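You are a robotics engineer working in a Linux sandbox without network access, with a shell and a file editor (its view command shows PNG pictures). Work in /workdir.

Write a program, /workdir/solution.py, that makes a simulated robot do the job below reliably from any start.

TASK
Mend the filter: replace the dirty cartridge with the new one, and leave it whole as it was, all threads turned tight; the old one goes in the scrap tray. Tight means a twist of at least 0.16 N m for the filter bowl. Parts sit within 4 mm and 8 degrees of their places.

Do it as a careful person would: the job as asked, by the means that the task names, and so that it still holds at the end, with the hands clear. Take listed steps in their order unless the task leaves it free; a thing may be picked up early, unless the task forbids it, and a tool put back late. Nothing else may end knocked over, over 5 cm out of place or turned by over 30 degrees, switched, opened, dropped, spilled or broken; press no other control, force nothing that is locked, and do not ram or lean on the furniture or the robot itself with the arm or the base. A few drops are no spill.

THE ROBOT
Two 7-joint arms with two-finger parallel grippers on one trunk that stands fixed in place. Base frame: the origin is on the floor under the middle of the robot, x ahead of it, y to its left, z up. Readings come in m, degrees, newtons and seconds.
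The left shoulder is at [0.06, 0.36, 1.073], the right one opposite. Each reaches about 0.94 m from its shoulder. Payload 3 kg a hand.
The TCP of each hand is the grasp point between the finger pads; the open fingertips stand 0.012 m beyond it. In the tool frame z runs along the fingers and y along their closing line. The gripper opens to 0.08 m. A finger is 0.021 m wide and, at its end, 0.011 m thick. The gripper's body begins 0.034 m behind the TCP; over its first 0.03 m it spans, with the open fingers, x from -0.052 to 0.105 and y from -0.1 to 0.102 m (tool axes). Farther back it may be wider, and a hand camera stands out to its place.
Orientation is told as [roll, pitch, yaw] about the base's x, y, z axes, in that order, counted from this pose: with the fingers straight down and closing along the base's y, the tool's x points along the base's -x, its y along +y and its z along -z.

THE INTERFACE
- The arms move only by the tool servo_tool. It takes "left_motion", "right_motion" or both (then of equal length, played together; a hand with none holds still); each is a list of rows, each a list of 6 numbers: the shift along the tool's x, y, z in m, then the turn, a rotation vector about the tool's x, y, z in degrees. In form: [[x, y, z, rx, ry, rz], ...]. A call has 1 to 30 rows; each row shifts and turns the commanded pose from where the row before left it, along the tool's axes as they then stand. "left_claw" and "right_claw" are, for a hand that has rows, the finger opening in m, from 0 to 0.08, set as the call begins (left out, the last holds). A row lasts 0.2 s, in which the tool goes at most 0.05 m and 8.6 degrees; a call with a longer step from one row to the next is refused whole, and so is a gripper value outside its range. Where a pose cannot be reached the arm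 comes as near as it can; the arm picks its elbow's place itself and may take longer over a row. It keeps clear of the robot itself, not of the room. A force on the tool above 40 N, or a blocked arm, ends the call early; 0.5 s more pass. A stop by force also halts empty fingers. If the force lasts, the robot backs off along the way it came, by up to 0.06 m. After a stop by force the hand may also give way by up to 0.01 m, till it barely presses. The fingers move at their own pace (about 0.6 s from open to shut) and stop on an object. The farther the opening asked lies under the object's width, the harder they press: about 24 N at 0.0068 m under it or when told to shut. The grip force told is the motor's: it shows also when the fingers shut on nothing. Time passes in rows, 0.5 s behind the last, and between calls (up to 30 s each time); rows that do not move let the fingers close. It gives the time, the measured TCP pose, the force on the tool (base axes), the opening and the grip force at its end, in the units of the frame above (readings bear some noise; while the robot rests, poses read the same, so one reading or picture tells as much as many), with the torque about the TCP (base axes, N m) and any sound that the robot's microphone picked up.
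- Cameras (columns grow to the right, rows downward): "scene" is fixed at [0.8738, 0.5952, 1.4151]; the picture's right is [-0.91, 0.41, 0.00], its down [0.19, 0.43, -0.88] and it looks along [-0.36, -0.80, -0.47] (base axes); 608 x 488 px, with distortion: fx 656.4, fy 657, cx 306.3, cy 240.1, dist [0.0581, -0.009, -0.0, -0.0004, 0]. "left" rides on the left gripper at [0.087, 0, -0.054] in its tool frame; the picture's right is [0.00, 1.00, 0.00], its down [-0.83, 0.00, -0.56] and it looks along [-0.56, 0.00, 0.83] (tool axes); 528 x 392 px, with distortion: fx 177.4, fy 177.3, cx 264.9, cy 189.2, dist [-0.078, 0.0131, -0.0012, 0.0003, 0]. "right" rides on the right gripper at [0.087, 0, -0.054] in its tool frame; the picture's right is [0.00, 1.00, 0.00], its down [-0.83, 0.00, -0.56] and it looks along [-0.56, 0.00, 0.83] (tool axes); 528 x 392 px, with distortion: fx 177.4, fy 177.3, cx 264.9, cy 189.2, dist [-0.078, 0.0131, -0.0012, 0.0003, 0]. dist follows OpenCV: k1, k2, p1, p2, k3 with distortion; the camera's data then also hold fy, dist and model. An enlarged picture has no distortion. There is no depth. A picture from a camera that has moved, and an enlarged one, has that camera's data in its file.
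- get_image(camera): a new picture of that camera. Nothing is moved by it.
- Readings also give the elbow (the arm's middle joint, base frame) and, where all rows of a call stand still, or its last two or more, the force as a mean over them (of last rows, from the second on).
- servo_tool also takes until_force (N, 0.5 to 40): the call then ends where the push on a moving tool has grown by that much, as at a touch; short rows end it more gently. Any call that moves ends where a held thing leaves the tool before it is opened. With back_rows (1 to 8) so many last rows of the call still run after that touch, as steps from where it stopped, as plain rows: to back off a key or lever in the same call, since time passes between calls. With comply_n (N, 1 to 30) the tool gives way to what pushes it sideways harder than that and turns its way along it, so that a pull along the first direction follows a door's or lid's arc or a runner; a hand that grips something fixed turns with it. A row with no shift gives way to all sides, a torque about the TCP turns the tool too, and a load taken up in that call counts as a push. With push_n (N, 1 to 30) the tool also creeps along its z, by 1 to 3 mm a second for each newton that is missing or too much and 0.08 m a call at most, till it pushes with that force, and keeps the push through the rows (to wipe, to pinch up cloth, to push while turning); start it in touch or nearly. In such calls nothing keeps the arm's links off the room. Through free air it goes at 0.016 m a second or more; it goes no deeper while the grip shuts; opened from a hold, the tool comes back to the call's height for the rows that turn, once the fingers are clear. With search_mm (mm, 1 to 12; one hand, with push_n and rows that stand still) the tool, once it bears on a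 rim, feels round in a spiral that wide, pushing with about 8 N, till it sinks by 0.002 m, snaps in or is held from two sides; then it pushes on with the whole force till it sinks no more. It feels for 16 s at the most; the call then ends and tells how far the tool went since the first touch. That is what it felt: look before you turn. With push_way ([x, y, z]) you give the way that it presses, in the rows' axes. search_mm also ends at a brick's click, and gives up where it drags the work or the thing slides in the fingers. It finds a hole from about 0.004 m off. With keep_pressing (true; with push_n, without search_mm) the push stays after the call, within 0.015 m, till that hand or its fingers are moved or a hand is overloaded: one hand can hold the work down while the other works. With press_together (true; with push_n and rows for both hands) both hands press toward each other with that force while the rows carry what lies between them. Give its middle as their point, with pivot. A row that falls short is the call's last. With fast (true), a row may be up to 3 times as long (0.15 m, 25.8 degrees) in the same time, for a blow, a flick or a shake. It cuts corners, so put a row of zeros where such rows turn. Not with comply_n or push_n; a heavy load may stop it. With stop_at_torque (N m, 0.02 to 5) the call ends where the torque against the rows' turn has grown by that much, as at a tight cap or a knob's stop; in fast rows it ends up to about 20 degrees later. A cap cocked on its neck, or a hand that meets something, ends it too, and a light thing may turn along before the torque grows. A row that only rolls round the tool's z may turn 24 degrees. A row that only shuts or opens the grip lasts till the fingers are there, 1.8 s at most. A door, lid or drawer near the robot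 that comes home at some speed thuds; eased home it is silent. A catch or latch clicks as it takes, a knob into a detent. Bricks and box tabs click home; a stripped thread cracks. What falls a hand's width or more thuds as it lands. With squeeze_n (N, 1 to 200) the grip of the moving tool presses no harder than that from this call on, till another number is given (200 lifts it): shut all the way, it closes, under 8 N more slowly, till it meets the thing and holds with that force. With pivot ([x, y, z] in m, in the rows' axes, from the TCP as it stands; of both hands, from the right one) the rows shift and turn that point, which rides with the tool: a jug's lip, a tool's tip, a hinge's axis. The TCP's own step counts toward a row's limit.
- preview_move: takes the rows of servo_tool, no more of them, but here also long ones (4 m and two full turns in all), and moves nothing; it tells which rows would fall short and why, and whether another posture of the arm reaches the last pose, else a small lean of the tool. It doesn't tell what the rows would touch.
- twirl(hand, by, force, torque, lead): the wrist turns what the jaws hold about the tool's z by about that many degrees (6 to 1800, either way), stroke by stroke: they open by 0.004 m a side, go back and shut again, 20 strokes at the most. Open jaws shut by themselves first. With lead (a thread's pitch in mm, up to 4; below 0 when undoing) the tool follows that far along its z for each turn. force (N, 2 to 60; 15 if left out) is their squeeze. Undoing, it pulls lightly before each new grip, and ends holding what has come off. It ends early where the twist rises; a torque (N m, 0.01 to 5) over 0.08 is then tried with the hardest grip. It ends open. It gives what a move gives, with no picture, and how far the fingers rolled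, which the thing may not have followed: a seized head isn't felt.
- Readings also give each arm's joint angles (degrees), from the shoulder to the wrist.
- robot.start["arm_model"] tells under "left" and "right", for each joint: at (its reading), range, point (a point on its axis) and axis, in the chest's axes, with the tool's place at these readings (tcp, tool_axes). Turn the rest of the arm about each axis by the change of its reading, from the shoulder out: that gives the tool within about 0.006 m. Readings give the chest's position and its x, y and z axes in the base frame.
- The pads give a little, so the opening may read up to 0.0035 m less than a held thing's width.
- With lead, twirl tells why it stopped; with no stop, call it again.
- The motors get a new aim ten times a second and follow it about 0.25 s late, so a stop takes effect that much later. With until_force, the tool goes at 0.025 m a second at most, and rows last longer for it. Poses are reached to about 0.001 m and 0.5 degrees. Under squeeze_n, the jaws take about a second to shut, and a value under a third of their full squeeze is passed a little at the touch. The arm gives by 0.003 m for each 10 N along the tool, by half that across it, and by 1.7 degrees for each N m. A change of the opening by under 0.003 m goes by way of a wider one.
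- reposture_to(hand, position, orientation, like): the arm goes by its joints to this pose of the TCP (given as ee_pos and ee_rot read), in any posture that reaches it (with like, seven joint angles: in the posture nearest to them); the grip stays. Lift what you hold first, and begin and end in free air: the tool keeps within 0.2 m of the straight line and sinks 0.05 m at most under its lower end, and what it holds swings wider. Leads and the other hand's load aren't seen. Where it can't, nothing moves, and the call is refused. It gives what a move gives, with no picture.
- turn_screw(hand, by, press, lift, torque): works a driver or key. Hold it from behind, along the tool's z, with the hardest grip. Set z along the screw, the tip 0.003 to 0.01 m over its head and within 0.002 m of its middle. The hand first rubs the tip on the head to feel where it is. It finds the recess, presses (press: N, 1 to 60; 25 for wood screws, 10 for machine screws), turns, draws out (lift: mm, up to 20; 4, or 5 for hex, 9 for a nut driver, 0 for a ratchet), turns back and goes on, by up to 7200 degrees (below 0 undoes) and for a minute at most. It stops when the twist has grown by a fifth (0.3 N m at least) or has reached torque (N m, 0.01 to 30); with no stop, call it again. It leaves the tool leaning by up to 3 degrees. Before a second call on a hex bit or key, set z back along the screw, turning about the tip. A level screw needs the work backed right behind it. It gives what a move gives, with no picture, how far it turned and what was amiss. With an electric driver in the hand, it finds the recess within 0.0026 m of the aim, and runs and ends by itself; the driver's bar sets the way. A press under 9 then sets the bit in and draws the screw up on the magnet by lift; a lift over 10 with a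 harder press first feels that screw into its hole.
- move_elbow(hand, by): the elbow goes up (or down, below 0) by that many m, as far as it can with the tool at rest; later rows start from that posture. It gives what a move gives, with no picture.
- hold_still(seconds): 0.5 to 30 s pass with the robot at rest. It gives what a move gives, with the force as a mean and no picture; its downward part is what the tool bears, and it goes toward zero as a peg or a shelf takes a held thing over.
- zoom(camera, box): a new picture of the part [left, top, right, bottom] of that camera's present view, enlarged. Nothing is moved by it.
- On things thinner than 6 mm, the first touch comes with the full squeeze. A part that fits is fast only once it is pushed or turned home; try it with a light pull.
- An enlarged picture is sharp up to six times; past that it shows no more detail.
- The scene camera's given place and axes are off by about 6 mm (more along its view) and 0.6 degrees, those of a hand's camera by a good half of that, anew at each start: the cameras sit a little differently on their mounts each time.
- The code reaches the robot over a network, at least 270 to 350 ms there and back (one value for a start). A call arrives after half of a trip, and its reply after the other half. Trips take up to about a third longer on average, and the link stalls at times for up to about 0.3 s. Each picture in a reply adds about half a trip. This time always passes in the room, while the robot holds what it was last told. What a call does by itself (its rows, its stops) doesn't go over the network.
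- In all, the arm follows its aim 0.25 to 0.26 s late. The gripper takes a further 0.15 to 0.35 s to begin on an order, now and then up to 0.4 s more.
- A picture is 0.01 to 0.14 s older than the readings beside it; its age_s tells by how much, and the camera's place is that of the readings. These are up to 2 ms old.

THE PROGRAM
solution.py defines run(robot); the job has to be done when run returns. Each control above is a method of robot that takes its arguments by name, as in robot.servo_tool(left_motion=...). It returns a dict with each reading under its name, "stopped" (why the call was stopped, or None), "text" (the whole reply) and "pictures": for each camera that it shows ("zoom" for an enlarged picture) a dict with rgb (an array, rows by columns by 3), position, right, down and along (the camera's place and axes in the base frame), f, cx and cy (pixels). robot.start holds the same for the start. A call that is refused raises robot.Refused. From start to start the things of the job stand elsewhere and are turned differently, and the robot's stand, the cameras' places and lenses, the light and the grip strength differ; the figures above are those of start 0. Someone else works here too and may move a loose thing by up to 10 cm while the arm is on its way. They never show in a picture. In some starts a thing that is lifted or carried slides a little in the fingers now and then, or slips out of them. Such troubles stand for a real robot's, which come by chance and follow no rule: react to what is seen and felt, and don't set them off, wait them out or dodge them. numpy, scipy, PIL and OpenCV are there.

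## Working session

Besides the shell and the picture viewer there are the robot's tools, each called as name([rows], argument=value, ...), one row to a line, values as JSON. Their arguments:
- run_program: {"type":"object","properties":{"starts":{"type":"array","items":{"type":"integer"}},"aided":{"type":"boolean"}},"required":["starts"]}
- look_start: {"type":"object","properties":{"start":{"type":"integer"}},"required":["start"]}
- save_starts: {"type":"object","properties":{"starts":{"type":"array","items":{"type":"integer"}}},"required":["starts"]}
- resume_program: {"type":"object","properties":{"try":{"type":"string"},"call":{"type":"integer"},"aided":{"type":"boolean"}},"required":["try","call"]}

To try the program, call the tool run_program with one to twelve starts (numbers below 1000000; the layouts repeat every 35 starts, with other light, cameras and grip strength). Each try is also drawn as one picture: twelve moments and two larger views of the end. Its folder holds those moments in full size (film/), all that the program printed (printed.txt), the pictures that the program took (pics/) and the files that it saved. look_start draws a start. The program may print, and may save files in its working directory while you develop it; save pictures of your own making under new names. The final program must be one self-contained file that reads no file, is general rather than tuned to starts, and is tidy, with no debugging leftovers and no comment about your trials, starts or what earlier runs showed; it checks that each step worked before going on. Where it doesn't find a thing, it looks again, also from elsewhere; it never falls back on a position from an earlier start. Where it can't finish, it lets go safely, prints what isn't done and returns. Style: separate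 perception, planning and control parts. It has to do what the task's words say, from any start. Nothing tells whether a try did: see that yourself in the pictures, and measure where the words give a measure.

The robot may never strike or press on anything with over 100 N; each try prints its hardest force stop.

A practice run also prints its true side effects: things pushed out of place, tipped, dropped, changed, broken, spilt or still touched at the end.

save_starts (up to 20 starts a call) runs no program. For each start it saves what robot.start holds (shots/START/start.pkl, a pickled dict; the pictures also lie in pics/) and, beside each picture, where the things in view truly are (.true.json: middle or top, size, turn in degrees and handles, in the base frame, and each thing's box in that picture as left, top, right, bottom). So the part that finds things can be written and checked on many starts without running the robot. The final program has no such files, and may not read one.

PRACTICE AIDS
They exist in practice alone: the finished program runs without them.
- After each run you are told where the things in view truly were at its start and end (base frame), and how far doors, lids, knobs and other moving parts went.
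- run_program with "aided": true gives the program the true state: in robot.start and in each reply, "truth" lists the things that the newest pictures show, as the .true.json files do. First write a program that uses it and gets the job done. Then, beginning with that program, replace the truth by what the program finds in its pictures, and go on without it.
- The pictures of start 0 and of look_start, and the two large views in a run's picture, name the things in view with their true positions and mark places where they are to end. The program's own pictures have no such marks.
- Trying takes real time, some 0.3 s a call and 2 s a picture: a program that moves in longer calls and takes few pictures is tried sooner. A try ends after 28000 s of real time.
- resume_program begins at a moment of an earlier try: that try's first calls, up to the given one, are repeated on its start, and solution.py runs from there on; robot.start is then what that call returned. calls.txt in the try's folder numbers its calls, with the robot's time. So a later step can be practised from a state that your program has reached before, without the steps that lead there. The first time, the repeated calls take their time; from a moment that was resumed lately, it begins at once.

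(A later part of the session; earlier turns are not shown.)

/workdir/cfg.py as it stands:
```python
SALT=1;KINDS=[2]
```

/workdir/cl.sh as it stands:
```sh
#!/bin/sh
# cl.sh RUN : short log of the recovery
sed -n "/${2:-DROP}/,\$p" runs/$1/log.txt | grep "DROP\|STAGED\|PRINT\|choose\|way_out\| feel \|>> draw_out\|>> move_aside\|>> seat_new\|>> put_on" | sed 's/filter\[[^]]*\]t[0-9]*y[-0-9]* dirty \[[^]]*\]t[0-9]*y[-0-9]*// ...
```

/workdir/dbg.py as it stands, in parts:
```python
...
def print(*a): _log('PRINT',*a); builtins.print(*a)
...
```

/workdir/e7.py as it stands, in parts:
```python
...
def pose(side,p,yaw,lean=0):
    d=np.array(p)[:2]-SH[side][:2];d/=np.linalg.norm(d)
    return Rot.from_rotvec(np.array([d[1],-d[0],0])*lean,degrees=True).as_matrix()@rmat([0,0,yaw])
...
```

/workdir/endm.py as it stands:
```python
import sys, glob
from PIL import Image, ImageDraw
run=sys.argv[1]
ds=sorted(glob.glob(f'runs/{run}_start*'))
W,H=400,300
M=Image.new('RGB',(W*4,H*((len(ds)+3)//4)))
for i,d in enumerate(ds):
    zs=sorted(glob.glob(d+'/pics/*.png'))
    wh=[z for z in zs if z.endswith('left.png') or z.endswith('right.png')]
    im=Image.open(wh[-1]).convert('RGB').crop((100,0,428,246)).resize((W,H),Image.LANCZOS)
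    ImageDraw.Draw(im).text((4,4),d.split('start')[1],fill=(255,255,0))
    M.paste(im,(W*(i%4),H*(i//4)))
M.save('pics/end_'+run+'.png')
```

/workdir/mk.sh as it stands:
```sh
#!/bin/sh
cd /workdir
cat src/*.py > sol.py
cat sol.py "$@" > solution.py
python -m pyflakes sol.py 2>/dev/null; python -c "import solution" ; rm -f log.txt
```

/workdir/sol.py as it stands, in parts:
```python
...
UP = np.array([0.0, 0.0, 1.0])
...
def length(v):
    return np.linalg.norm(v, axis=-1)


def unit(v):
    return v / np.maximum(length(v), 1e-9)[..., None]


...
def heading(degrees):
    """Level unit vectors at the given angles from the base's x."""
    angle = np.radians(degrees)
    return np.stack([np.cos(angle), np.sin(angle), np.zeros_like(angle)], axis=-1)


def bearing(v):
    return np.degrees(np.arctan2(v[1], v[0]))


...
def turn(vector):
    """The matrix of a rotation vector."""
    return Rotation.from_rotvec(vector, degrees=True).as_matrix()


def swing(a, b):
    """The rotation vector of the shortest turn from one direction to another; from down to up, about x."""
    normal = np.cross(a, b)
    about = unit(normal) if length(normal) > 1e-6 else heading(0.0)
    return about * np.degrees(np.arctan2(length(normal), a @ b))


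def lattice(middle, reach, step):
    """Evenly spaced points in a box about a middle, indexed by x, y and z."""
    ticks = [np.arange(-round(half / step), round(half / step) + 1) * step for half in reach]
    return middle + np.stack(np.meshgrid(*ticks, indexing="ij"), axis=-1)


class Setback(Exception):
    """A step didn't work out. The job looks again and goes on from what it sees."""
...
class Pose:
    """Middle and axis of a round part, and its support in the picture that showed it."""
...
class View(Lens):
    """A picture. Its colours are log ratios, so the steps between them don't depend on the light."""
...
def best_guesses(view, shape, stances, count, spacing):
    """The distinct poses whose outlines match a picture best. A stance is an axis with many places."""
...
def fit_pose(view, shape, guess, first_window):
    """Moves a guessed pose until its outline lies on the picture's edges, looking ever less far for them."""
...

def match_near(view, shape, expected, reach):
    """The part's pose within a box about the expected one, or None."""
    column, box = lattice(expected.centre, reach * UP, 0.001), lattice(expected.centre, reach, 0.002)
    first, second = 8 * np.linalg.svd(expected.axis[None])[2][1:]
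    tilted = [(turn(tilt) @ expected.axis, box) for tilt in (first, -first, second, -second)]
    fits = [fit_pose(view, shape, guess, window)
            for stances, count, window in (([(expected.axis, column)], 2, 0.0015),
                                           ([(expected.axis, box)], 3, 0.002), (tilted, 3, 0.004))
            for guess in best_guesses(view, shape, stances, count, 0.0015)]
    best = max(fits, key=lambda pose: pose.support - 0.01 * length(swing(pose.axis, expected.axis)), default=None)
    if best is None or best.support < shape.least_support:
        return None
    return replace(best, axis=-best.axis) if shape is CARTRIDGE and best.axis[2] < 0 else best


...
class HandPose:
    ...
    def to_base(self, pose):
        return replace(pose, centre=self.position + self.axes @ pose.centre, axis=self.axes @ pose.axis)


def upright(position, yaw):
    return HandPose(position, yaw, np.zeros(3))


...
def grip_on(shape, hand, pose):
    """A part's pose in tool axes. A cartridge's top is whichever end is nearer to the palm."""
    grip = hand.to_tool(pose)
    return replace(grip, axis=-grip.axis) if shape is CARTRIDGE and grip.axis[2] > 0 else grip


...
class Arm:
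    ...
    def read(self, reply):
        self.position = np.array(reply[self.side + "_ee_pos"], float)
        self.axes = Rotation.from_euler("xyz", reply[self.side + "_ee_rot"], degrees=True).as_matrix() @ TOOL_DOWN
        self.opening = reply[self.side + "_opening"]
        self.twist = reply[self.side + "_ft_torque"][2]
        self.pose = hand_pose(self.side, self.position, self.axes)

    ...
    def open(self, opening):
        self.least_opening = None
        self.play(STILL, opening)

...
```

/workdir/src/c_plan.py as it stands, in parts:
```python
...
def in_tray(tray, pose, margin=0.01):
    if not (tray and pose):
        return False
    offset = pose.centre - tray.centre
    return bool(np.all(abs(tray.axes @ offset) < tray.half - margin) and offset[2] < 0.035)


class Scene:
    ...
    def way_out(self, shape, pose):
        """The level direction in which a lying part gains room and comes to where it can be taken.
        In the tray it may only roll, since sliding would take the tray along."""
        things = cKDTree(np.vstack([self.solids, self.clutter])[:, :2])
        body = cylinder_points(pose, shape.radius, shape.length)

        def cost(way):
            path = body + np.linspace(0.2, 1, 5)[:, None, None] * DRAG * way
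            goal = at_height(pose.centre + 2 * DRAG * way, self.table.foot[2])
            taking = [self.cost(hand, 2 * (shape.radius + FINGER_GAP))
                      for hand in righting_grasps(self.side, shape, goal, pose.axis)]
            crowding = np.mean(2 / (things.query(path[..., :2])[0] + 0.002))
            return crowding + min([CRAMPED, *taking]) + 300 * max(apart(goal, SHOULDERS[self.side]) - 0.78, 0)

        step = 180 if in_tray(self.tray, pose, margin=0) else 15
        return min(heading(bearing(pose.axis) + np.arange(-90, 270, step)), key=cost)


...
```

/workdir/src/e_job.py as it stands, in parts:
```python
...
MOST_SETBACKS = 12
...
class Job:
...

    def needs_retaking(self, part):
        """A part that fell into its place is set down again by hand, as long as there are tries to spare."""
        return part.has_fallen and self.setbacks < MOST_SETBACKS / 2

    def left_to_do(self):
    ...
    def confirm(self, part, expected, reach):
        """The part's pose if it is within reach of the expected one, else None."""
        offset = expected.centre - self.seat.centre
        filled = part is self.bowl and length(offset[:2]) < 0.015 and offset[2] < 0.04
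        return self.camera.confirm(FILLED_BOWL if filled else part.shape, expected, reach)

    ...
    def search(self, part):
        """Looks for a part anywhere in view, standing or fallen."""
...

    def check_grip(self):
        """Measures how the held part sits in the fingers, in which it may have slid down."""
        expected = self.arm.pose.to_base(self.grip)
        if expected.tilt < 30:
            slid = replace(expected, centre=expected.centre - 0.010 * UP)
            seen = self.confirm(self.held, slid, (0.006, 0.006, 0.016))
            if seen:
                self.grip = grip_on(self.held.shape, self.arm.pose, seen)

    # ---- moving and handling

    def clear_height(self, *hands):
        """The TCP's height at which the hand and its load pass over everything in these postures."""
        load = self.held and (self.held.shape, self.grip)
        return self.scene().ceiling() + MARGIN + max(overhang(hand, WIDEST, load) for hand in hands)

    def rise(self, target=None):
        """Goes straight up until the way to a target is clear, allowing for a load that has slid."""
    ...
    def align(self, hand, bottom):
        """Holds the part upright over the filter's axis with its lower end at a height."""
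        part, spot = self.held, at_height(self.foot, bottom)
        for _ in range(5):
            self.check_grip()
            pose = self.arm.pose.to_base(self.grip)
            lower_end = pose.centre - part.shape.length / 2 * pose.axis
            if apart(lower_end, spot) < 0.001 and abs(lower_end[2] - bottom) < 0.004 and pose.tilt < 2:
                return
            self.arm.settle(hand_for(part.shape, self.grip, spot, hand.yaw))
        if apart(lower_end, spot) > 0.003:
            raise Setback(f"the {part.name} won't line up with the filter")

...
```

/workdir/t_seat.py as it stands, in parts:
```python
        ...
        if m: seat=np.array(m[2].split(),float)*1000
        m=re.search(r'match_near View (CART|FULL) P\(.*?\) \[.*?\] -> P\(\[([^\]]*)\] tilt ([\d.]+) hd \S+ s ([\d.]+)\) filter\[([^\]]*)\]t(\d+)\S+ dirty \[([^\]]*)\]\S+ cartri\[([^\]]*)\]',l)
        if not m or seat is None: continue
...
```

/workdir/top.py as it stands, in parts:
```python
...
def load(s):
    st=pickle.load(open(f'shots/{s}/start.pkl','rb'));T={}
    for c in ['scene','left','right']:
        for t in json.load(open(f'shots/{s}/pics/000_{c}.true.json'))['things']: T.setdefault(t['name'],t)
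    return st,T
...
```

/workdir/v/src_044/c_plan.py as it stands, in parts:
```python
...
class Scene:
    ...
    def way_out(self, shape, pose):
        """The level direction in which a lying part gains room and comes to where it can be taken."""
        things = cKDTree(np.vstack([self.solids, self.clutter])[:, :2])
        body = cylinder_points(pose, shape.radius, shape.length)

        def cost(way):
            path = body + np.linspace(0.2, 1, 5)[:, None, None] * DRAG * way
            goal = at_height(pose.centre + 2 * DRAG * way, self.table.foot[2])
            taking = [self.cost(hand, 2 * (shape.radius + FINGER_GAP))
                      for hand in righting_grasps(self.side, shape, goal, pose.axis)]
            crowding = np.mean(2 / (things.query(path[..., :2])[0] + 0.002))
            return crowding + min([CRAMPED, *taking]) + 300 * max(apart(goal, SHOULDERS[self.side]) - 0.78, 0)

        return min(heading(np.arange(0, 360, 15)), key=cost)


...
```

run_program(starts=[173,176,177,178,191,192], aided=true)

```text
start 173: the program ran to its end; ended at 617 s after 274 calls; force stops 0; side effects: none; picture: runs/047_start173/film.png
truly, at the start (base frame, m): cartridge middle [0.768, -0.156, 0.872], turned -144.0 degrees; filter bowl middle [0.79, -0.065, 0.91], turned -90.0 degrees; dirty cartridge middle [0.79, -0.065, 0.91], turned -90.0 degrees; scrap top [0.645, -0.037, 0.854], turned -164.0 degrees; blue t-shirt middle [0.682, 0.219, 0.876]; scrap tray middle [0.645, -0.037, 0.861], turned -164.0 degrees
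truly, at the end (base frame, m): cartridge middle [0.789, -0.065, 0.91], turned -80.0 degrees; filter bowl middle [0.79, -0.065, 0.91], turned -123.0 degrees; dirty cartridge middle [0.651, -0.04, 0.876], turned -92.0 degrees; scrap top [0.646, -0.039, 0.854], turned -164.0 degrees; scrap tray middle [0.646, -0.039, 0.861], turned -164.0 degrees; blue t-shirt middle [0.682, 0.219, 0.876]
Setback: cornered on purpose.
Setback: the new cartridge doesn't show where it was.
The filter is mended.

start 176: the program ran to its end; ended at 791 s after 375 calls; force stops 0; side effects: none; picture: runs/047_start176/film.png
truly, at the start (base frame, m): cartridge middle [0.434, 0.1, 0.872], turned -12.0 degrees; filter bowl middle [0.64, -0.015, 0.91], turned -90.0 degrees; dirty cartridge middle [0.64, -0.015, 0.91], turned -90.0 degrees; scrap top [0.493, -0.054, 0.854], turned -20.0 degrees; blue t-shirt middle [0.532, 0.269, 0.876]; scrap tray middle [0.493, -0.054, 0.861], turned -20.0 degrees; cup pallet middle [0.75, 0.445, 0.875], turned -90.0 degrees
truly, at the end (base frame, m): cartridge middle [0.64, -0.015, 0.91], turned 127.0 degrees; filter bowl middle [0.64, -0.015, 0.91], turned -138.0 degrees; dirty cartridge middle [0.495, -0.052, 0.876], turned -134.0 degrees; scrap top [0.48, -0.047, 0.854], turned -21.0 degrees; scrap tray middle [0.48, -0.047, 0.861], turned -21.0 degrees; blue t-shirt middle [0.533, 0.269, 0.875]
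Setback: the hand met something on its way down.
Setback: cornered on purpose.
Setback: the hand met something on its way down.
The filter is mended.

start 177: the program ran to its end; ended at 626 s after 287 calls; force stops 0; side effects: none; picture: runs/047_start177/film.png
truly, at the start (base frame, m): cartridge middle [0.661, -0.012, 0.872], turned 18.0 degrees; filter bowl middle [0.74, -0.115, 0.91], turned -90.0 degrees; dirty cartridge middle [0.74, -0.115, 0.91], turned -90.0 degrees; scrap top [0.596, -0.128, 0.854], turned -88.0 degrees; blue t-shirt middle [0.632, 0.169, 0.876]; scrap tray middle [0.596, -0.128, 0.861], turned -88.0 degrees; cup pallet middle [0.85, 0.345, 0.875], turned -90.0 degrees
truly, at the end (base frame, m): cartridge middle [0.74, -0.114, 0.91], turned 29.0 degrees; filter bowl middle [0.74, -0.115, 0.91], turned -78.0 degrees; dirty cartridge middle [0.579, -0.131, 0.876], turned -95.0 degrees; scrap top [0.587, -0.131, 0.854], turned -89.0 degrees; scrap tray middle [0.587, -0.131, 0.861], turned -89.0 degrees; blue t-shirt middle [0.633, 0.169, 0.875]
Setback: cornered on purpose.
The filter is mended.

start 178: the program ran to its end; ended at 624 s after 306 calls; force stops 0; side effects: none; picture: runs/047_start178/film.png
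truly, at the start (base frame, m): cartridge middle [0.602, -0.036, 0.872], turned -176.0 degrees; filter bowl middle [0.64, 0.035, 0.91], turned -90.0 degrees; dirty cartridge middle [0.64, 0.035, 0.91], turned -90.0 degrees; scrap top [0.475, 0.009, 0.854], turned -97.0 degrees; blue t-shirt middle [0.532, 0.319, 0.876]; cup pallet middle [0.75, 0.495, 0.875], turned -90.0 degrees; scrap tray middle [0.475, 0.009, 0.861], turned -97.0 degrees
truly, at the end (base frame, m): cartridge middle [0.641, 0.035, 0.91], turned 147.0 degrees; filter bowl middle [0.64, 0.035, 0.91], turned -65.0 degrees; dirty cartridge middle [0.46, 0.01, 0.876], turned -73.0 degrees; scrap top [0.462, 0.014, 0.854], turned -97.0 degrees; scrap tray middle [0.462, 0.014, 0.861], turned -97.0 degrees; blue t-shirt middle [0.532, 0.319, 0.876]
Setback: cornered on purpose.
Setback: the new cartridge doesn't show where it was.
The filter is mended.

start 191: the program ran to its end; ended at 672 s after 313 calls; force stops 0; side effects: none; picture: runs/047_start191/film.png
truly, at the start (base frame, m): cartridge middle [0.829, 0.1, 0.872], turned -154.0 degrees; filter bowl middle [0.74, 0.035, 0.91], turned -90.0 degrees; dirty cartridge middle [0.74, 0.035, 0.91], turned -90.0 degrees; scrap top [0.601, 0.018, 0.854], turned -96.0 degrees; blue t-shirt middle [0.633, 0.319, 0.876]; scrap tray middle [0.601, 0.018, 0.861], turned -96.0 degrees
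truly, at the end (base frame, m): cartridge middle [0.74, 0.035, 0.91], turned 178.0 degrees; filter bowl middle [0.74, 0.035, 0.91], turned -22.0 degrees; dirty cartridge middle [0.605, 0.005, 0.876], turned -98.0 degrees; scrap top [0.594, 0.018, 0.854], turned -95.0 degrees; scrap tray middle [0.594, 0.018, 0.861], turned -95.0 degrees; blue t-shirt middle [0.632, 0.319, 0.876]
Setback: cornered on purpose.
Setback: the hand met something on its way down.
The filter is mended.

start 192: the program ran to its end; ended at 627 s after 293 calls; force stops 0; side effects: none; picture: runs/047_start192/film.png
truly, at the start (base frame, m): cartridge middle [0.537, 0.019, 0.872], turned 42.0 degrees; filter bowl middle [0.64, -0.115, 0.91], turned -90.0 degrees; dirty cartridge middle [0.64, -0.115, 0.91], turned -90.0 degrees; scrap top [0.505, -0.13, 0.854], turned -138.0 degrees; blue t-shirt middle [0.532, 0.169, 0.876]; scrap tray middle [0.505, -0.13, 0.861], turned -138.0 degrees
truly, at the end (base frame, m): cartridge middle [0.64, -0.115, 0.91], turned 49.0 degrees; filter bowl middle [0.64, -0.115, 0.91], turned -63.0 degrees; dirty cartridge middle [0.492, -0.125, 0.876], turned -93.0 degrees; scrap top [0.491, -0.111, 0.854], turned -138.0 degrees; scrap tray middle [0.491, -0.111, 0.861], turned -138.0 degrees; blue t-shirt middle [0.534, 0.168, 0.874]
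Setback: cornered on purpose.
The filter is mended.
```

```bash
cd /workdir; for s in 192 178 176; do echo == $s; sed -n '/DROP/,$p' runs/047_start$s/log.txt | grep "DROP\|STAGED\|PRINT\|find_tray\|>> draw_out\|way_out\|>> move_aside\|>> seat_new" | sed 's/filter\[[^]]*\]t[0-9]*y[-0-9]* dirty \[[^]]*\]t[0-9]*y[-0-9]*//; s/  */ /g; s/find_tray View \[[^]]*\] ->//' | awk '!(/Tray/ && last==substr($0,index($0,"Tray"),20)); /Tray/{last=substr($0,index($0,"Tray"),20)}' | cut -c1-120 | head -20; done
```

```text
== 192
[104 215] DROP kind 2 14.5 O(3.0 H([509.3 -94.8 909.2] yaw 46 lean [ 21. -21.4]) 0.045)
[109 233] STAGED cartri[504 -92 869]t90y-49
[109 233] PRINT Setback: cornered on purpose.
[112 237]  Tray([ 0.503 -0.13 0.855] [0.059 0.049] True) 
[121 237] >> move_aside new cartridge cartri[504 -92 869]t90y-49
[121 237] >> draw_out new cartridge cartri[504 -92 869]t90y-49
[121 237] way_out CART P([503.1 -91.5 870.7] tilt 89.5 hd 41 s 0.99) -> [-0.6502 0.7598 0. ] 
[132 293]  Tray([ 0.489 -0.111 0.855] [0.059 0.049] True) 
[133 293] >> draw_out new cartridge cartri[488 -72 869]t90y-49
[133 293] way_out CART P([488.2 -72.5 871.5] tilt 89.2 hd 41 s 0.94) -> [ 0.65 -0.7599 0. ] 
[164 362] >> move_aside new cartridge cartri[576 -7 865]t90y-64
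[188 424]  Tray([ 0.489 -0.112 0.855] [0.059 0.049] True) 
[189 424] >> seat_new cartri[558 -5 872]t0y49
[290 622]  Tray([ 0.489 -0.111 0.855] [0.059 0.049] True) 
[293 622] PRINT The filter is mended.
== 178
[107 220] DROP kind 2 8.9 O(3.0 H([505.1 46.4 895. ] yaw -106 lean [-28.3 8.1]) 0.045)
[112 238] STAGED cartri[505 38 869]t90y166
[112 238] PRINT Setback: cornered on purpose.
[115 244]  Tray([0.475 0.008 0.853] [0.059 0.049] True) 
[118 244] >> move_aside new cartridge cartri[505 38 869]t90y166
[118 244] >> draw_out new cartridge cartri[505 38 869]t90y166
[118 244] way_out CART P([505.8 38.2 867.4] tilt 87.9 hd 76 s 1.00) -> [-0.9705 0.241 0. ] 
[128 272]  Tray([0.474 0.009 0.853] [0.059 0.049] True) 
[129 272] >> draw_out new cartridge cartri[495 41 869]t90y167
[129 272] way_out CART P([495.2 40.6 867.7] tilt 89.4 hd 77 s 0.92) -> [-0.9734 0.229 0. ] 
[140 296]  Tray([0.47 0.011 0.853] [0.059 0.049] True) 
[141 296] >> draw_out new cartridge cartri[481 44 869]t90y167
[141 296] way_out CART P([481.8 44.1 867.4] tilt 89.6 hd 78 s 0.94) -> [-0.977 0.2133 0. ] 
[151 317]  Tray([0.462 0.013 0.853] [0.059 0.049] True) 
[183 381]  Tray([0.462 0.014 0.853] [0.059 0.049] True) 
[184 381] >> seat_new cartri[561 118 872]t0y147
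[187 387] PRINT Setback: the new cartridge doesn't show where it was.
[195 392] >> seat_new cartri[546 32 872]t0y149
[306 618] PRINT The filter is mended.
== 176
[120 254] DROP kind 2 24.8 O(3.0 H([449.7 -67.5 909.2] yaw 62 lean [ 26.2 -14. ]) 0.045)
[125 272] STAGED cartri[451 -64 869]t90y-26
[125 272] PRINT Setback: cornered on purpose.
[128 278]  Tray([ 0.492 -0.055 0.855] [0.049 0.059] True) 
[137 278] >> move_aside new cartridge cartri[451 -64 869]t90y-26
[137 278] >> draw_out new cartridge cartri[451 -64 869]t90y-26
[137 278] way_out CART P([450.3 -64.4 870.8] tilt 88.3 hd -116 s 0.98) -> [-0.899 0.438 0. ] 
[149 332]  Tray([ 0.475 -0.048 0.855] [0.049 0.059] True) 
[150 332] >> draw_out new cartridge cartri[430 -54 869]t90y-26
[150 332] way_out CART P([429.6 -53.7 871.6] tilt 88.3 hd -115 s 0.98) -> [ 0.9064 -0.4225 0. ] 
[162 353] >> draw_out new cartridge cartri[442 -59 869]t90y-25
[162 353] way_out CART P([441.8 -59.2 871. ] tilt 88.4 hd -115 s 0.93) -> [ 0.904 -0.4275 0. ] 
[172 374]  Tray([ 0.476 -0.048 0.855] [0.049 0.059] True) 
[173 374] >> draw_out new cartridge cartri[452 -64 869]t90y156
[173 374] way_out CART P([451.4 -63.7 870.1] tilt 88.4 hd -114 s 0.94) -> [-0.916 0.4011 0. ] 
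[185 396]  Tray([ 0.476 -0.049 0.855] [0.049 0.059] True) 
[194 419] PRINT Setback: the hand met something on its way down.
[199 426]  Tray([ 0.478 -0.049 0.855] [0.049 0.059] True) 
[202 426] >> move_aside new cartridge cartri[436 -57 869]t90y-23
[202 426] >> draw_out new cartridge cartri[436 -57 869]t90y-23
```

```bash
cd /workdir; python - <<'E'
p='src/c_plan.py';s=open(p).read()
old='''        In the tray it may only roll, since sliding would take the tray along."""
'''
new='''        In the tray it may only roll toward the middle, since anything else would take the tray along."""
        if in_tray(self.tray, pose, margin=0):
            across = unit(np.cross(pose.axis, UP))
            return across if across @ (self.tray.centre - pose.centre) > 0 else -across
'''
assert old in s;s=s.replace(old,new)
old='''        step = 180 if in_tray(self.tray, pose, margin=0) else 15
        return min(heading(bearing(pose.axis) + np.arange(-90, 270, step)), key=cost)
'''
new='''        return min(heading(np.arange(0, 360, 15)), key=cost)
'''
assert old in s;s=s.replace(old,new)
open(p,'w').write(s)
E
./mk.sh dbg.py cfg.py corner.py
```

```text
(no output)
```

run_program(starts=[176,178,192,193,194,195], aided=true)

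```text
start 176: the program ran to its end; ended at 617 s after 287 calls; force stops 0; side effects: none; picture: runs/048_start176/film.png
truly, at the start (base frame, m): cartridge middle [0.434, 0.1, 0.872], turned -12.0 degrees; filter bowl middle [0.64, -0.015, 0.91], turned -90.0 degrees; dirty cartridge middle [0.64, -0.015, 0.91], turned -90.0 degrees; scrap top [0.493, -0.054, 0.854], turned -20.0 degrees; blue t-shirt middle [0.532, 0.269, 0.876]; scrap tray middle [0.493, -0.054, 0.861], turned -20.0 degrees; cup pallet middle [0.75, 0.445, 0.875], turned -90.0 degrees
truly, at the end (base frame, m): cartridge middle [0.64, -0.014, 0.91], turned 71.0 degrees; filter bowl middle [0.64, -0.015, 0.91], turned -126.0 degrees; dirty cartridge middle [0.49, -0.053, 0.876], turned -75.0 degrees; scrap top [0.493, -0.055, 0.854], turned -20.0 degrees; scrap tray middle [0.493, -0.055, 0.861], turned -20.0 degrees; blue t-shirt middle [0.533, 0.269, 0.875]
Setback: cornered on purpose.
Setback: the new cartridge doesn't show where it was.
The filter is mended.

start 178: the program ran to its end; ended at 594 s after 307 calls; force stops 0; side effects: none; picture: runs/048_start178/film.png
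truly, at the start (base frame, m): cartridge middle [0.602, -0.036, 0.872], turned -176.0 degrees; filter bowl middle [0.64, 0.035, 0.91], turned -90.0 degrees; dirty cartridge middle [0.64, 0.035, 0.91], turned -90.0 degrees; scrap top [0.475, 0.009, 0.854], turned -97.0 degrees; blue t-shirt middle [0.532, 0.319, 0.876]; cup pallet middle [0.75, 0.495, 0.875], turned -90.0 degrees; scrap tray middle [0.475, 0.009, 0.861], turned -97.0 degrees
truly, at the end (base frame, m): cartridge middle [0.64, 0.036, 0.91], turned 110.0 degrees; filter bowl middle [0.64, 0.035, 0.91], turned -63.0 degrees; dirty cartridge middle [0.459, 0.011, 0.876], turned -74.0 degrees; scrap top [0.463, 0.015, 0.854], turned -97.0 degrees; scrap tray middle [0.463, 0.015, 0.861], turned -97.0 degrees; blue t-shirt middle [0.532, 0.319, 0.876]
Setback: cornered on purpose.
Setback: the hand met something on its way down.
The filter is mended.

start 192: the program ran to its end; ended at 608 s after 304 calls; force stops 0; side effects: none; picture: runs/048_start192/film.png
truly, at the start (base frame, m): cartridge middle [0.537, 0.019, 0.872], turned 42.0 degrees; filter bowl middle [0.64, -0.115, 0.91], turned -90.0 degrees; dirty cartridge middle [0.64, -0.115, 0.91], turned -90.0 degrees; scrap top [0.505, -0.13, 0.854], turned -138.0 degrees; blue t-shirt middle [0.532, 0.169, 0.876]; scrap tray middle [0.505, -0.13, 0.861], turned -138.0 degrees
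truly, at the end (base frame, m): cartridge middle [0.641, -0.114, 0.91], turned 58.0 degrees; filter bowl middle [0.64, -0.115, 0.91], turned -61.0 degrees; dirty cartridge middle [0.508, -0.143, 0.876], turned -83.0 degrees; scrap top [0.505, -0.129, 0.854], turned -138.0 degrees; scrap tray middle [0.505, -0.129, 0.861], turned -138.0 degrees; blue t-shirt middle [0.536, 0.166, 0.873]
Setback: cornered on purpose.
The filter is mended.

start 193: the program ran to its end; ended at 635 s after 316 calls; force stops 0; side effects: none; picture: runs/048_start193/film.png
truly, at the start (base frame, m): cartridge middle [0.648, -0.167, 0.872], turned -112.0 degrees; filter bowl middle [0.74, -0.065, 0.91], turned -90.0 degrees; dirty cartridge middle [0.74, -0.065, 0.91], turned -90.0 degrees; scrap top [0.611, -0.044, 0.854], turned 103.0 degrees; blue t-shirt middle [0.632, 0.219, 0.876]; scrap tray middle [0.611, -0.044, 0.861], turned 103.0 degrees
truly, at the end (base frame, m): cartridge middle [0.74, -0.064, 0.91], turned 145.0 degrees; filter bowl middle [0.74, -0.065, 0.91], turned -94.0 degrees; dirty cartridge middle [0.614, -0.073, 0.876], turned -52.0 degrees; scrap top [0.61, -0.044, 0.854], turned 103.0 degrees; scrap tray middle [0.61, -0.044, 0.861], turned 103.0 degrees; blue t-shirt middle [0.633, 0.218, 0.874]
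Setback: cornered on purpose.
The filter is mended.

start 194: the program ran to its end; ended at 803 s after 387 calls; force stops 0; side effects: none; picture: runs/048_start194/film.png
truly, at the start (base frame, m): cartridge middle [0.711, 0.089, 0.872], turned -59.0 degrees; filter bowl middle [0.69, -0.015, 0.91], turned -90.0 degrees; dirty cartridge middle [0.69, -0.015, 0.91], turned -90.0 degrees; scrap top [0.542, 0.02, 0.854], turned -19.0 degrees; blue t-shirt middle [0.582, 0.269, 0.876]; scrap tray middle [0.542, 0.02, 0.861], turned -19.0 degrees
truly, at the end (base frame, m): cartridge middle [0.69, -0.015, 0.91], turned 148.0 degrees; filter bowl middle [0.69, -0.015, 0.91], turned -40.0 degrees; dirty cartridge middle [0.553, 0.013, 0.876], turned -89.0 degrees; scrap top [0.542, 0.02, 0.854], turned -19.0 degrees; scrap tray middle [0.542, 0.02, 0.861], turned -19.0 degrees; blue t-shirt middle [0.582, 0.269, 0.876]
Setback: cornered on purpose.
The filter is mended.

start 195: the program ran to its end; ended at 688 s after 332 calls; force stops 0; side effects: none; picture: runs/048_start195/film.png
truly, at the start (base frame, m): cartridge middle [0.606, 0.176, 0.872], turned 178.0 degrees; filter bowl middle [0.74, 0.035, 0.91], turned -90.0 degrees; dirty cartridge middle [0.74, 0.035, 0.91], turned -90.0 degrees; scrap top [0.632, -0.011, 0.854], turned -59.0 degrees; blue t-shirt middle [0.632, 0.319, 0.876]; scrap tray middle [0.632, -0.011, 0.861], turned -59.0 degrees; cup pallet middle [0.85, 0.495, 0.875], turned -90.0 degrees
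truly, at the end (base frame, m): 
Setback: the part slipped out of the fingers.
Setback: cornered on purpose.
Setback: the new cartridge doesn't keep still.
The filter is mended.
```

```bash
cd /workdir; tail -n 2 runs/048_start195/log.txt | cut -c1-160; python endm.py 048; ./cl.sh 048_start194 STAGED | grep -v feel | cut -c1-130 | head -30
```

```text
[332 682] END filter[751 164 880]t0y-101 dirty [643 -32 876]t0y-97 cartri[741  34 910]t179y-64
[332 682] hose 90.0
[110 217] STAGED cartri[518 52 869]t90y164
[110 217] PRINT Setback: cornered on purpose.
[121 223] >> move_aside new cartridge cartri[518 52 869]t90y164
[121 223] >> draw_out new cartridge cartri[518 52 869]t90y164
[121 223] way_out CART P([517.8 51.2 870.4] tilt 89.2 hd 74 s 0.96) -> [ 0.9627 -0.2707 0. ] 
[122 223] choose(0.0 H([510.6 53.2 897.9] yaw -19 lean [-0. -0.]) 0.000) 
[130 263] >> draw_out new cartridge cartri[518 52 869]t90y164
[130 263] way_out CART P([518.1 51.5 869.8] tilt 89.3 hd 74 s 0.94) -> [ 0.9616 -0.2744 0. ] 
[131 263] choose(0.0 H([510.9 53.5 897.3] yaw -19 lean [-0. -0.]) 0.000) 
[144 283] choose(24.8 H([531.6 55.3 877.5] yaw -106 lean [-1.5 16.1]) 0.049) 
[158 318] choose(36.5 H([741.7 120.4 873. ] yaw -136 lean [-3.1 3.2]) 0.049) 
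[165 336] >> move_aside new cartridge cartri[741 112 865]t90y134
[166 336] choose(2.4 H([745.3 116.6 867.3] yaw -136 lean [-15.3 15.8]) 0.049) 
[182 370] choose(4.2 H([738.6 117.8 883.2] yaw 59 lean [-40. 23.9]) 0.049) 
[191 390] >> seat_new cartri[745 128 872]t0y9
[192 390] choose(0.0 H([747.2 131.6 876.8] yaw 59 lean [0. 0.]) 0.049) 
[195 396] choose(0.0 H([752.5 138.4 872. ] yaw 54 lean [0. 0.]) 0.049) 
[209 421] choose(0.0 H([690.3 -14.8 914.7] yaw 55 lean [-23.8 17.3]) 0.049) 
[229 452] >> move_aside new cartridge cartri[658 -78 865]t90y-1
[229 452] >> draw_out new cartridge cartri[658 -78 865]t90y-1
[229 452] way_out CART P([657.7 -77.5 864.6] tilt 89.8 hd -91 s 1.00) -> [-0.9659 -0.2588 0. ] 
[230 452] choose(0.0 H([664.9 -77.7 892. ] yaw -81 lean [-0. -0.]) 0.000) 
[246 504] choose(11.6 H([626.8 -94.8 871.8] yaw -91 lean [-22. 0.5]) 0.049) 
[259 558] choose(11.2 H([743.7 126.1 870.4] yaw 59 lean [-40.1 24.2]) 0.049) 
[269 580] >> seat_new cartri[745 125 872]t180y148
[270 580] choose(0.0 H([745.6 125.8 876.3] yaw 0 lean [0. 0.]) 0.049) 
[284 606] choose(0.0 H([689.7 -15. 915.2] yaw -0 lean [-0.5 -1.2]) 0.049) 
```

View /workdir/pics/end_048.png

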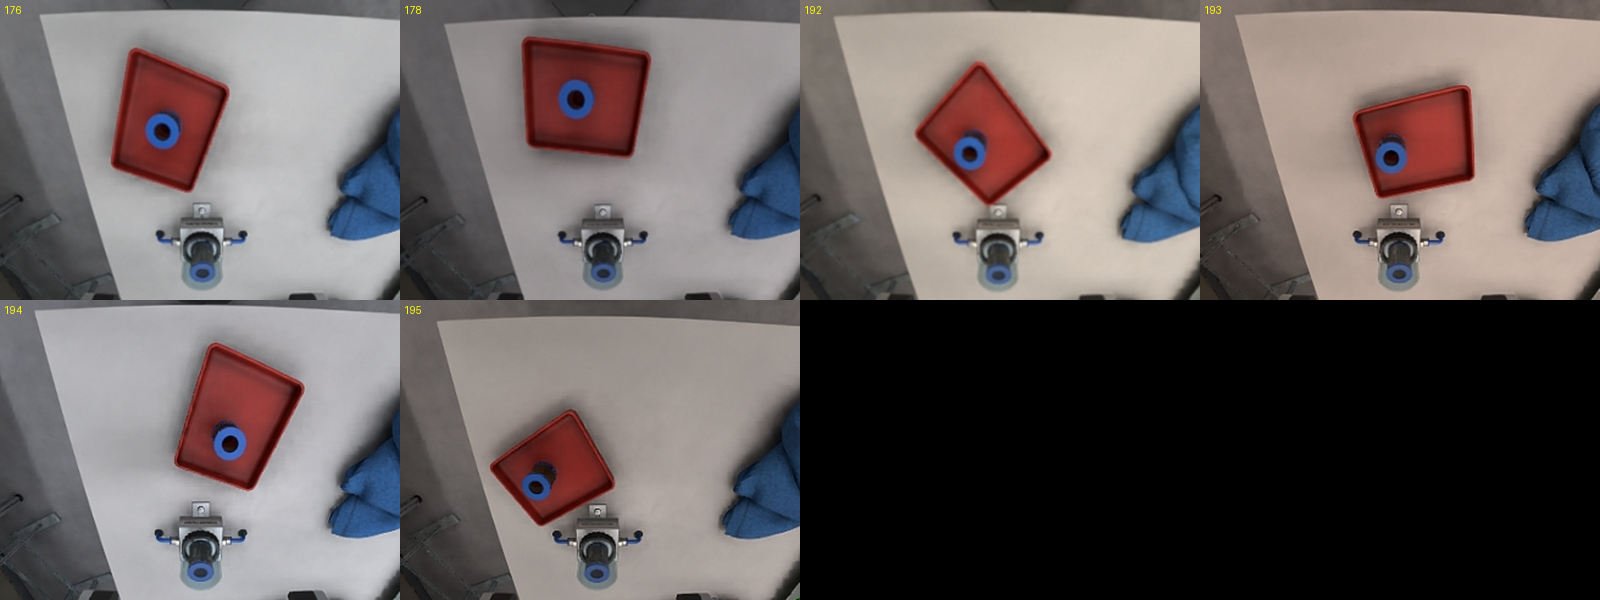

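```bash
cd /workdir; awk -F'[[ ]' '$2>=191 && $2<=224' runs/048_start194/log.txt | sed 's/filter\[[^]]*\]t[0-9]*y[-0-9]* dirty \[[^]]*\]t[0-9]*y[-0-9]*//; s/  */ /g; s/match_near View //' | cut -c1-210 | head -50
```

```text
[191 390] CART P([738.8 117.5 875. ] tilt 22.1 hd -121 s 0.99) [0.012 0.012 0.012] -> P([748. 132.9 872.1] tilt 17.4 hd -121 s 0.98) cartri[745 128 872]t0y9 
[191 390] >> seat_new cartri[745 128 872]t0y9
[192 390] choose [..1972] -> O(0.0 H([747.2 131.6 876.8] yaw 59 lean [0. 0.]) 0.049) 
[194 396] CART P([748. 132.9 872.1] tilt 17.4 hd -121 s 0.98) [0.016 0.016 0.016] -> P([753.9 140.4 867.7] tilt 29.9 hd -126 s 0.71) cartri[745 128 872]t0y9 
[195 396] choose [..2080] -> O(0.0 H([752.5 138.4 872. ] yaw 54 lean [0. 0.]) 0.049) 
[197 402] CART P([753.9 140.4 867.7] tilt 29.9 hd -126 s 0.71) [0.016 0.016 0.016] -> P([752.3 138.3 870.3] tilt 29.5 hd -126 s 0.75) cartri[745 128 872]t0y9 
[198 406] settle H([750.8 136.2 942.5] yaw 54 lean [0. 0.]) -> None H([750.8 136.7 942. ] yaw 54 lean [0.1 0.1]) op 0.0488
[199 410] feel [H([750.8 136.2 909.6] yaw 54 lean [0. 0.]),H([750.8 136.2 874.6] yaw 54 lean [0. 0.])] -> False H([751.7 135.3 873.6] yaw 54 lean [-0.3 -0.3]) op 0.0488
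[200 410] CART P([752.3 138.3 870.3] tilt 29.5 hd -126 s 0.75) [0.008 0.008 0.008] -> None cartri[745 128 872]t0y9 
[203 416] settle H([750.8 136.2 874.6] yaw 54 lean [0. 0.]) -> None H([750.8 136.8 874.7] yaw 55 lean [0.1 0. ]) op 0.0488
[204 418] close_on 0.0309 -> None H([750.8 136.8 874.5] yaw 55 lean [0.1 0. ]) op 0.0293
[205 419] feel [H([750.8 136.8 882.5] yaw 55 lean [0.1 0. ])] 6 0.0020 -> False H([751.6 136.7 882.1] yaw 55 lean [0.1 0. ]) op 0.0293
[205 419] pull_free -> True H([751.6 136.7 882.1] yaw 55 lean [0.1 0. ]) op 0.0293
[208 421] CART P([753.4 139.2 946.5] tilt 29.4 hd -126 s 0.75) [0.006 0.006 0.016] -> None cartri[746 129 958]t0y10 
[209 421] choose [..18] -> O(0.0 H([690.3 -14.8 914.7] yaw 55 lean [-23.8 17.3]) 0.049) 
[211 428] CART P([689.5 -15.4 947.1] tilt 0.1 hd 100 s 0.75) [0.006 0.006 0.016] -> None cartri[683 -24 965]t29y5 
[213 433] settle H([690.3 -14.8 938.7] yaw 55 lean [-23.8 17.3]) -> None H([690. -14.8 938.5] yaw 55 lean [-23.8 17.2]) op 0.0292
[214 433] CART P([689.8 -15. 923.8] tilt 0.0 hd -105 s 0.75) [0.006 0.006 0.016] -> None cartri[684 -23 942]t29y6 
[215 440] feel [H([690. -14.8 902.7] yaw 55 lean [-23.8 17.2])] 7 0.0020 -> True H([688.8 -16.4 916.6] yaw 55 lean [-24. 17.3]) op 0.0292
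[216 440] CART P([688.6 -16.6 901.9] tilt 0.2 hd 79 s 0.75) [0.006 0.006 0.016] -> None cartri[682 -25 920]t30y6 
[216 440] lower_onto_filter -> 0.0019 
[220 446] CART P([690.1 -15.1 910. ] tilt 0.0 hd 0 s 0.00) [0.012 0.012 0.012] -> None cartri[658 -78 865]t90y-1 
[220 446] >> review [new cartridge] cartri[658 -78 865]t90y-1
[222 452] find_tray View [ 0.6901 -0.0151 0.85 ] -> Tray([0.541 0.019 0.854] [0.049 0.059] True) 
[223 452] CART P([690.1 -15.1 910. ] tilt 0.0 hd 0 s 0.00) [0.014 0.014 0.014] -> None cartri[658 -78 865]t90y-1 
```

```bash
cd /workdir; python - <<'E'
import glob,re
tot=0;none=0;bad={}
for f in sorted(glob.glob('runs/0[234]*_start*/log.txt')):
    L=[l for l in open(f) if 'match_near' in l and '0.006' in l and '0.0160]' in l.replace('0.016]','0.0160]') and re.search(r'\[0\.006\d*[ ,]0\.006\d*[ ,]0\.016',l)]
    tot+=len(L)
    n=[l for l in L if '-> None' in l]
    none+=len(n)
    if n: bad[f[5:-8]]=[(l.split()[0][1:],l.split()[4]) for l in n]
print(tot,none,len(glob.glob('runs/0[234]*_start*/log.txt')))
for k,v in bad.items(): print(k,v)
E
```

```text
1931 6 161
042_start169 [('297', 'FULL')]
048_start176 [('149', 'CART')]
048_start194 [('208', 'CART'), ('211', 'CART'), ('214', 'CART'), ('216', 'CART')]
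```

```bash
cd /workdir; python - <<'E'
p='src/b_see.py';s=open(p).read()
old=s[s.index('def match_near('):s.index('    if best is None or best.support < shape.least_support')]
new='''def match_near(view, shape, expected, reach):
    """The part's pose within a box about the expected one, or None. A tilted part may have rocked upright."""
    column, box = lattice(expected.centre, reach * UP, 0.001), lattice(expected.centre, reach, 0.002)
    likely = [expected.axis, UP] if 10 < expected.tilt < 40 else [expected.axis]
    first, second = 8 * np.linalg.svd(expected.axis[None])[2][1:]
    tilted = [(turn(tilt) @ expected.axis, box) for tilt in (first, -first, second, -second)]
    searches = [([(expected.axis, column)], 2, 0.0015), *(([(axis, box)], 3, 0.002) for axis in likely),
                (tilted, 3, 0.004)]
    fits = [fit_pose(view, shape, guess, window)
            for stances, count, window in searches for guess in best_guesses(view, shape, stances, count, 0.0015)]
    best = max(fits, key=lambda pose: pose.support - 0.01 * min(length(swing(pose.axis, axis)) for axis in likely),
               default=None)
'''
s=s.replace(old,new);open(p,'w').write(s)
p='src/e_job.py';s=open(p).read()
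old=s[s.index('    def check_grip('):s.index('    # ---- moving and handling')]
new='''    def check_grip(self):
        """Measures how the held part sits in the fingers, in which it may have slid down, and tells if it showed."""
        expected = self.arm.pose.to_base(self.grip)
        slid = replace(expected, centre=expected.centre - 0.010 * UP)
        seen = expected.tilt < 30 and self.confirm(self.held, slid, (0.006, 0.006, 0.016))
        if seen:
            self.grip = grip_on(self.held.shape, self.arm.pose, seen)
        return bool(seen)

'''
s=s.replace(old,new)
old='''        for _ in range(5):
            self.check_grip()
            pose = self.arm.pose.to_base(self.grip)
'''
new='''        for _ in range(5):
            if not self.check_grip() and self.has_tries_to_spare():
                raise Setback(f"the {part.name} doesn't show in the fingers as expected")
            pose = self.arm.pose.to_base(self.grip)
'''
assert old in s;s=s.replace(old,new)
old='''    def needs_retaking(self, part):
        """A part that fell into its place is set down again by hand, as long as there are tries to spare."""
        return part.has_fallen and self.setbacks < MOST_SETBACKS / 2
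'''
new='''    def has_tries_to_spare(self):
        return self.setbacks < MOST_SETBACKS / 2

    def needs_retaking(self, part):
        """A part that fell into its place is set down again by hand."""
        return part.has_fallen and self.has_tries_to_spare()
'''
assert old in s;s=s.replace(old,new)
open(p,'w').write(s)
E
./mk.sh; awk 'length>120' sol.py | wc -l
cat > t_rock.py <<'E'
import pickle,glob,sys,numpy as np,sol
from multiprocessing import Pool
SH={'CART':sol.CARTRIDGE,'BOWL':sol.BOWL,'FULL':sol.FILLED_BOWL,'FILT':sol.CLOSED_FILTER}
def one(f):
    out=[]
    for d in pickle.load(open(f,'rb')):
        e=sol.Pose(*d['expected'])
        if not 10<e.tilt<40: continue
        r=sol.match_near(sol.View(d['pic'],d['eye']),SH[d['shape']],e,np.broadcast_to(d['reach'],3))
        o=d['result'] and sol.Pose(*d['result'])
        names=['filter bowl'] if d['shape']!='CART' else ['cartridge','dirty cartridge']
        t=min((d['truth'][n] for n in names if n in d['truth']),key=lambda t:np.linalg.norm(np.array(t['centre'])-e.centre))
        g=lambda p:'None' if not p else f"t{p.tilt:.0f} s{p.support:.2f} e{1000*np.linalg.norm(p.centre-t['centre']):.1f}"
        out.append((f[5:-9],d['call'],d['shape'],round(e.tilt),t['tilt'],g(o),g(r)))
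    return out
if __name__=='__main__':
    R=[x for o in Pool(4).map(one,sorted(glob.glob('runs/04[0-8]_*/fits.pkl')+glob.glob('runs/039_*/fits.pkl'))) for x in o]
    ch=[x for x in R if x[5]!=x[6]];print(len(R),len(ch))
    for x in ch[:70]:print(*x,sep=' | ')
E
timeout 560 python t_rock.py
```

```text
0
121 79
039_start152 | 200 | BOWL | 22 | 0 | t1 s0.91 e1.3 | t1 s0.93 e1.2
039_start153 | 139 | BOWL | 22 | 0 | None | t0 s0.56 e1.0
039_start153 | 142 | BOWL | 22 | 0 | None | t1 s0.82 e1.0
039_start155 | 198 | BOWL | 22 | 0 | t1 s0.92 e1.4 | t1 s0.93 e1.1
039_start156 | 103 | BOWL | 22 | 0 | None | t1 s0.81 e1.0
039_start156 | 106 | BOWL | 22 | 0 | None | t1 s0.85 e1.5
039_start162 | 147 | CART | 22 | 180 | t19 s0.85 e7.3 | t0 s0.94 e1.7
039_start162 | 150 | CART | 19 | 180 | t0 s0.99 e2.1 | t0 s0.99 e2.0
040_start157 | 270 | CART | 22 | 0 | t17 s1.00 e6.1 | t0 s1.00 e1.2
040_start157 | 273 | CART | 17 | 0 | t0 s0.98 e0.7 | t0 s0.99 e0.7
040_start163 | 175 | CART | 22 | 0 | None | t1 s0.98 e0.6
040_start164 | 166 | CART | 22 | 180 | t22 s0.99 e7.9 | t0 s1.00 e0.5
040_start165 | 157 | CART | 22 | 0 | t17 s0.99 e6.6 | t0 s1.00 e0.6
040_start165 | 160 | CART | 17 | 0 | None | t0 s1.00 e0.5
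041_start166 | 145 | CART | 22 | 0 | t14 s0.99 e4.7 | t1 s0.98 e0.6
041_start166 | 148 | CART | 14 | 0 | t0 s0.96 e2.2 | t0 s0.97 e1.8
041_start168 | 143 | CART | 22 | 0 | t15 s0.97 e5.9 | t0 s0.99 e0.6
041_start170 | 152 | CART | 22 | 0 | t17 s0.96 e5.9 | t0 s1.00 e0.6
041_start171 | 235 | CART | 22 | 0 | t22 s0.97 e8.6 | t0 s0.99 e1.4
041_start171 | 238 | CART | 22 | 0 | t19 s0.89 e7.9 | t0 s0.97 e1.3
041_start171 | 244 | CART | 19 | 0 | t0 s0.94 e0.8 | t0 s0.95 e0.8
041_start172 | 152 | CART | 22 | 0 | None | t6 s0.69 e20.6
041_start172 | 299 | CART | 11 | 0 | t1 s1.00 e0.8 | t0 s1.00 e0.9
041_start172 | 475 | FULL | 22 | 92 | None | t0 s0.63 e1608.0
041_start172 | 476 | FULL | 22 | 92 | None | t1 s0.60 e1607.4
042_start169 | 241 | CART | 22 | 0 | t22 s0.99 e8.0 | t0 s1.00 e0.8
042_start169 | 244 | CART | 22 | 0 | t29 s0.71 e16.3 | t0 s0.99 e1.2
042_start169 | 247 | CART | 29 | 0 | t25 s0.79 e11.4 | t0 s0.99 e1.0
042_start171 | 203 | CART | 22 | 0 | t18 s0.98 e5.9 | t0 s1.00 e0.9
042_start171 | 206 | CART | 18 | 0 | t20 s0.88 e7.1 | t0 s0.98 e0.6
042_start172 | 208 | CART | 22 | 0 | None | t0 s0.99 e0.6
042_start172 | 211 | CART | 22 | 0 | t0 s0.99 e0.8 | t0 s0.99 e0.9
042_start174 | 172 | CART | 22 | 180 | None | t0 s1.00 e0.4
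042_start175 | 183 | CART | 22 | 180 | None | t1 s1.00 e0.4
042_start175 | 186 | CART | 22 | 180 | t0 s1.00 e1.2 | t0 s1.00 e0.9
044_start182 | 161 | CART | 22 | 0 | t22 s0.98 e7.7 | t0 s0.99 e2.2
044_start182 | 164 | CART | 22 | 0 | t21 s0.91 e10.6 | t1 s0.98 e1.5
044_start186 | 174 | CART | 22 | 180 | t1 s1.00 e0.6 | t1 s1.00 e0.7
044_start187 | 170 | CART | 22 | 180 | t16 s1.00 e7.8 | t0 s0.98 e2.5
044_start187 | 175 | CART | 16 | 180 | t8 s0.74 e6.1 | t0 s0.99 e1.8
044_start188 | 211 | BOWL | 22 | 0 | None | t1 s0.77 e1.8
044_start188 | 214 | BOWL | 22 | 0 | t1 s0.99 e0.6 | t0 s0.99 e0.5
044_start190 | 204 | BOWL | 22 | 0 | t27 s0.66 e11.5 | t0 s0.95 e0.4
044_start190 | 207 | BOWL | 27 | 0 | None | t0 s0.92 e1.0
047_start173 | 165 | CART | 22 | 0 | t21 s0.97 e8.4 | t1 s0.98 e1.0
047_start173 | 168 | CART | 21 | 0 | None | t0 s0.98 e1.0
047_start176 | 276 | CART | 22 | 0 | None | t1 s0.99 e0.6
047_start177 | 161 | CART | 22 | 0 | t16 s0.99 e6.4 | t0 s0.98 e1.4
047_start177 | 164 | CART | 16 | 0 | t0 s0.98 e1.8 | t0 s0.98 e1.7
047_start178 | 181 | CART | 22 | 0 | t14 s1.00 e4.8 | t1 s0.99 e0.5
047_start191 | 203 | CART | 22 | 0 | t17 s1.00 e6.9 | t0 s1.00 e0.8
047_start191 | 208 | CART | 17 | 0 | t1 s0.98 e0.1 | t0 s0.99 e0.1
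047_start192 | 186 | CART | 22 | 0 | None | t1 s1.00 e1.2
047_start192 | 189 | CART | 22 | 0 | t1 s0.99 e1.3 | t1 s1.00 e1.2
048_start176 | 132 | CART | 22 | 0 | t22 s0.96 e8.4 | t0 s1.00 e1.3
048_start176 | 135 | CART | 22 | 0 | t30 s0.70 e16.4 | t0 s0.99 e1.0
048_start176 | 138 | CART | 30 | 0 | t29 s0.78 e13.7 | t0 s0.97 e1.2
048_start176 | 141 | CART | 29 | 0 | None | t1 s0.99 e1.5
048_start176 | 149 | CART | 29 | 0 | None | t5 s0.69 e5.3
048_start178 | 194 | CART | 22 | 0 | t15 s1.00 e5.8 | t1 s0.97 e0.9
048_start192 | 169 | CART | 22 | 0 | t22 s0.98 e7.6 | t0 s1.00 e0.6
048_start192 | 172 | CART | 22 | 0 | t31 s0.66 e16.5 | t1 s1.00 e1.0
048_start192 | 175 | CART | 31 | 0 | t23 s0.85 e8.9 | t1 s0.98 e1.2
048_start192 | 178 | CART | 23 | 0 | t22 s0.64 e12.7 | t1 s0.99 e0.8
048_start193 | 190 | CART | 22 | 0 | t17 s1.00 e5.7 | t1 s1.00 e0.6
048_start193 | 193 | CART | 17 | 0 | t2 s0.89 e3.1 | t1 s1.00 e0.8
048_start194 | 191 | CART | 22 | 0 | t17 s0.98 e5.8 | t0 s1.00 e0.7
048_start194 | 194 | CART | 17 | 0 | t30 s0.71 e15.9 | t0 s1.00 e0.4
048_start194 | 197 | CART | 30 | 0 | t30 s0.75 e12.7 | t0 s1.00 e0.8
048_start194 | 200 | CART | 30 | 0 | None | t1 s0.99 e0.2
```

```bash
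cd /workdir; mkdir -p v/src_049; cp src/*.py v/src_049/; echo 'SALT=7;LIFTS=[0,0,1,2,2,2,3,3];MAXLEAN=26' > cfg.py; ./mk.sh dbg.py cfg.py drop.py
```

```text
(no output)
```

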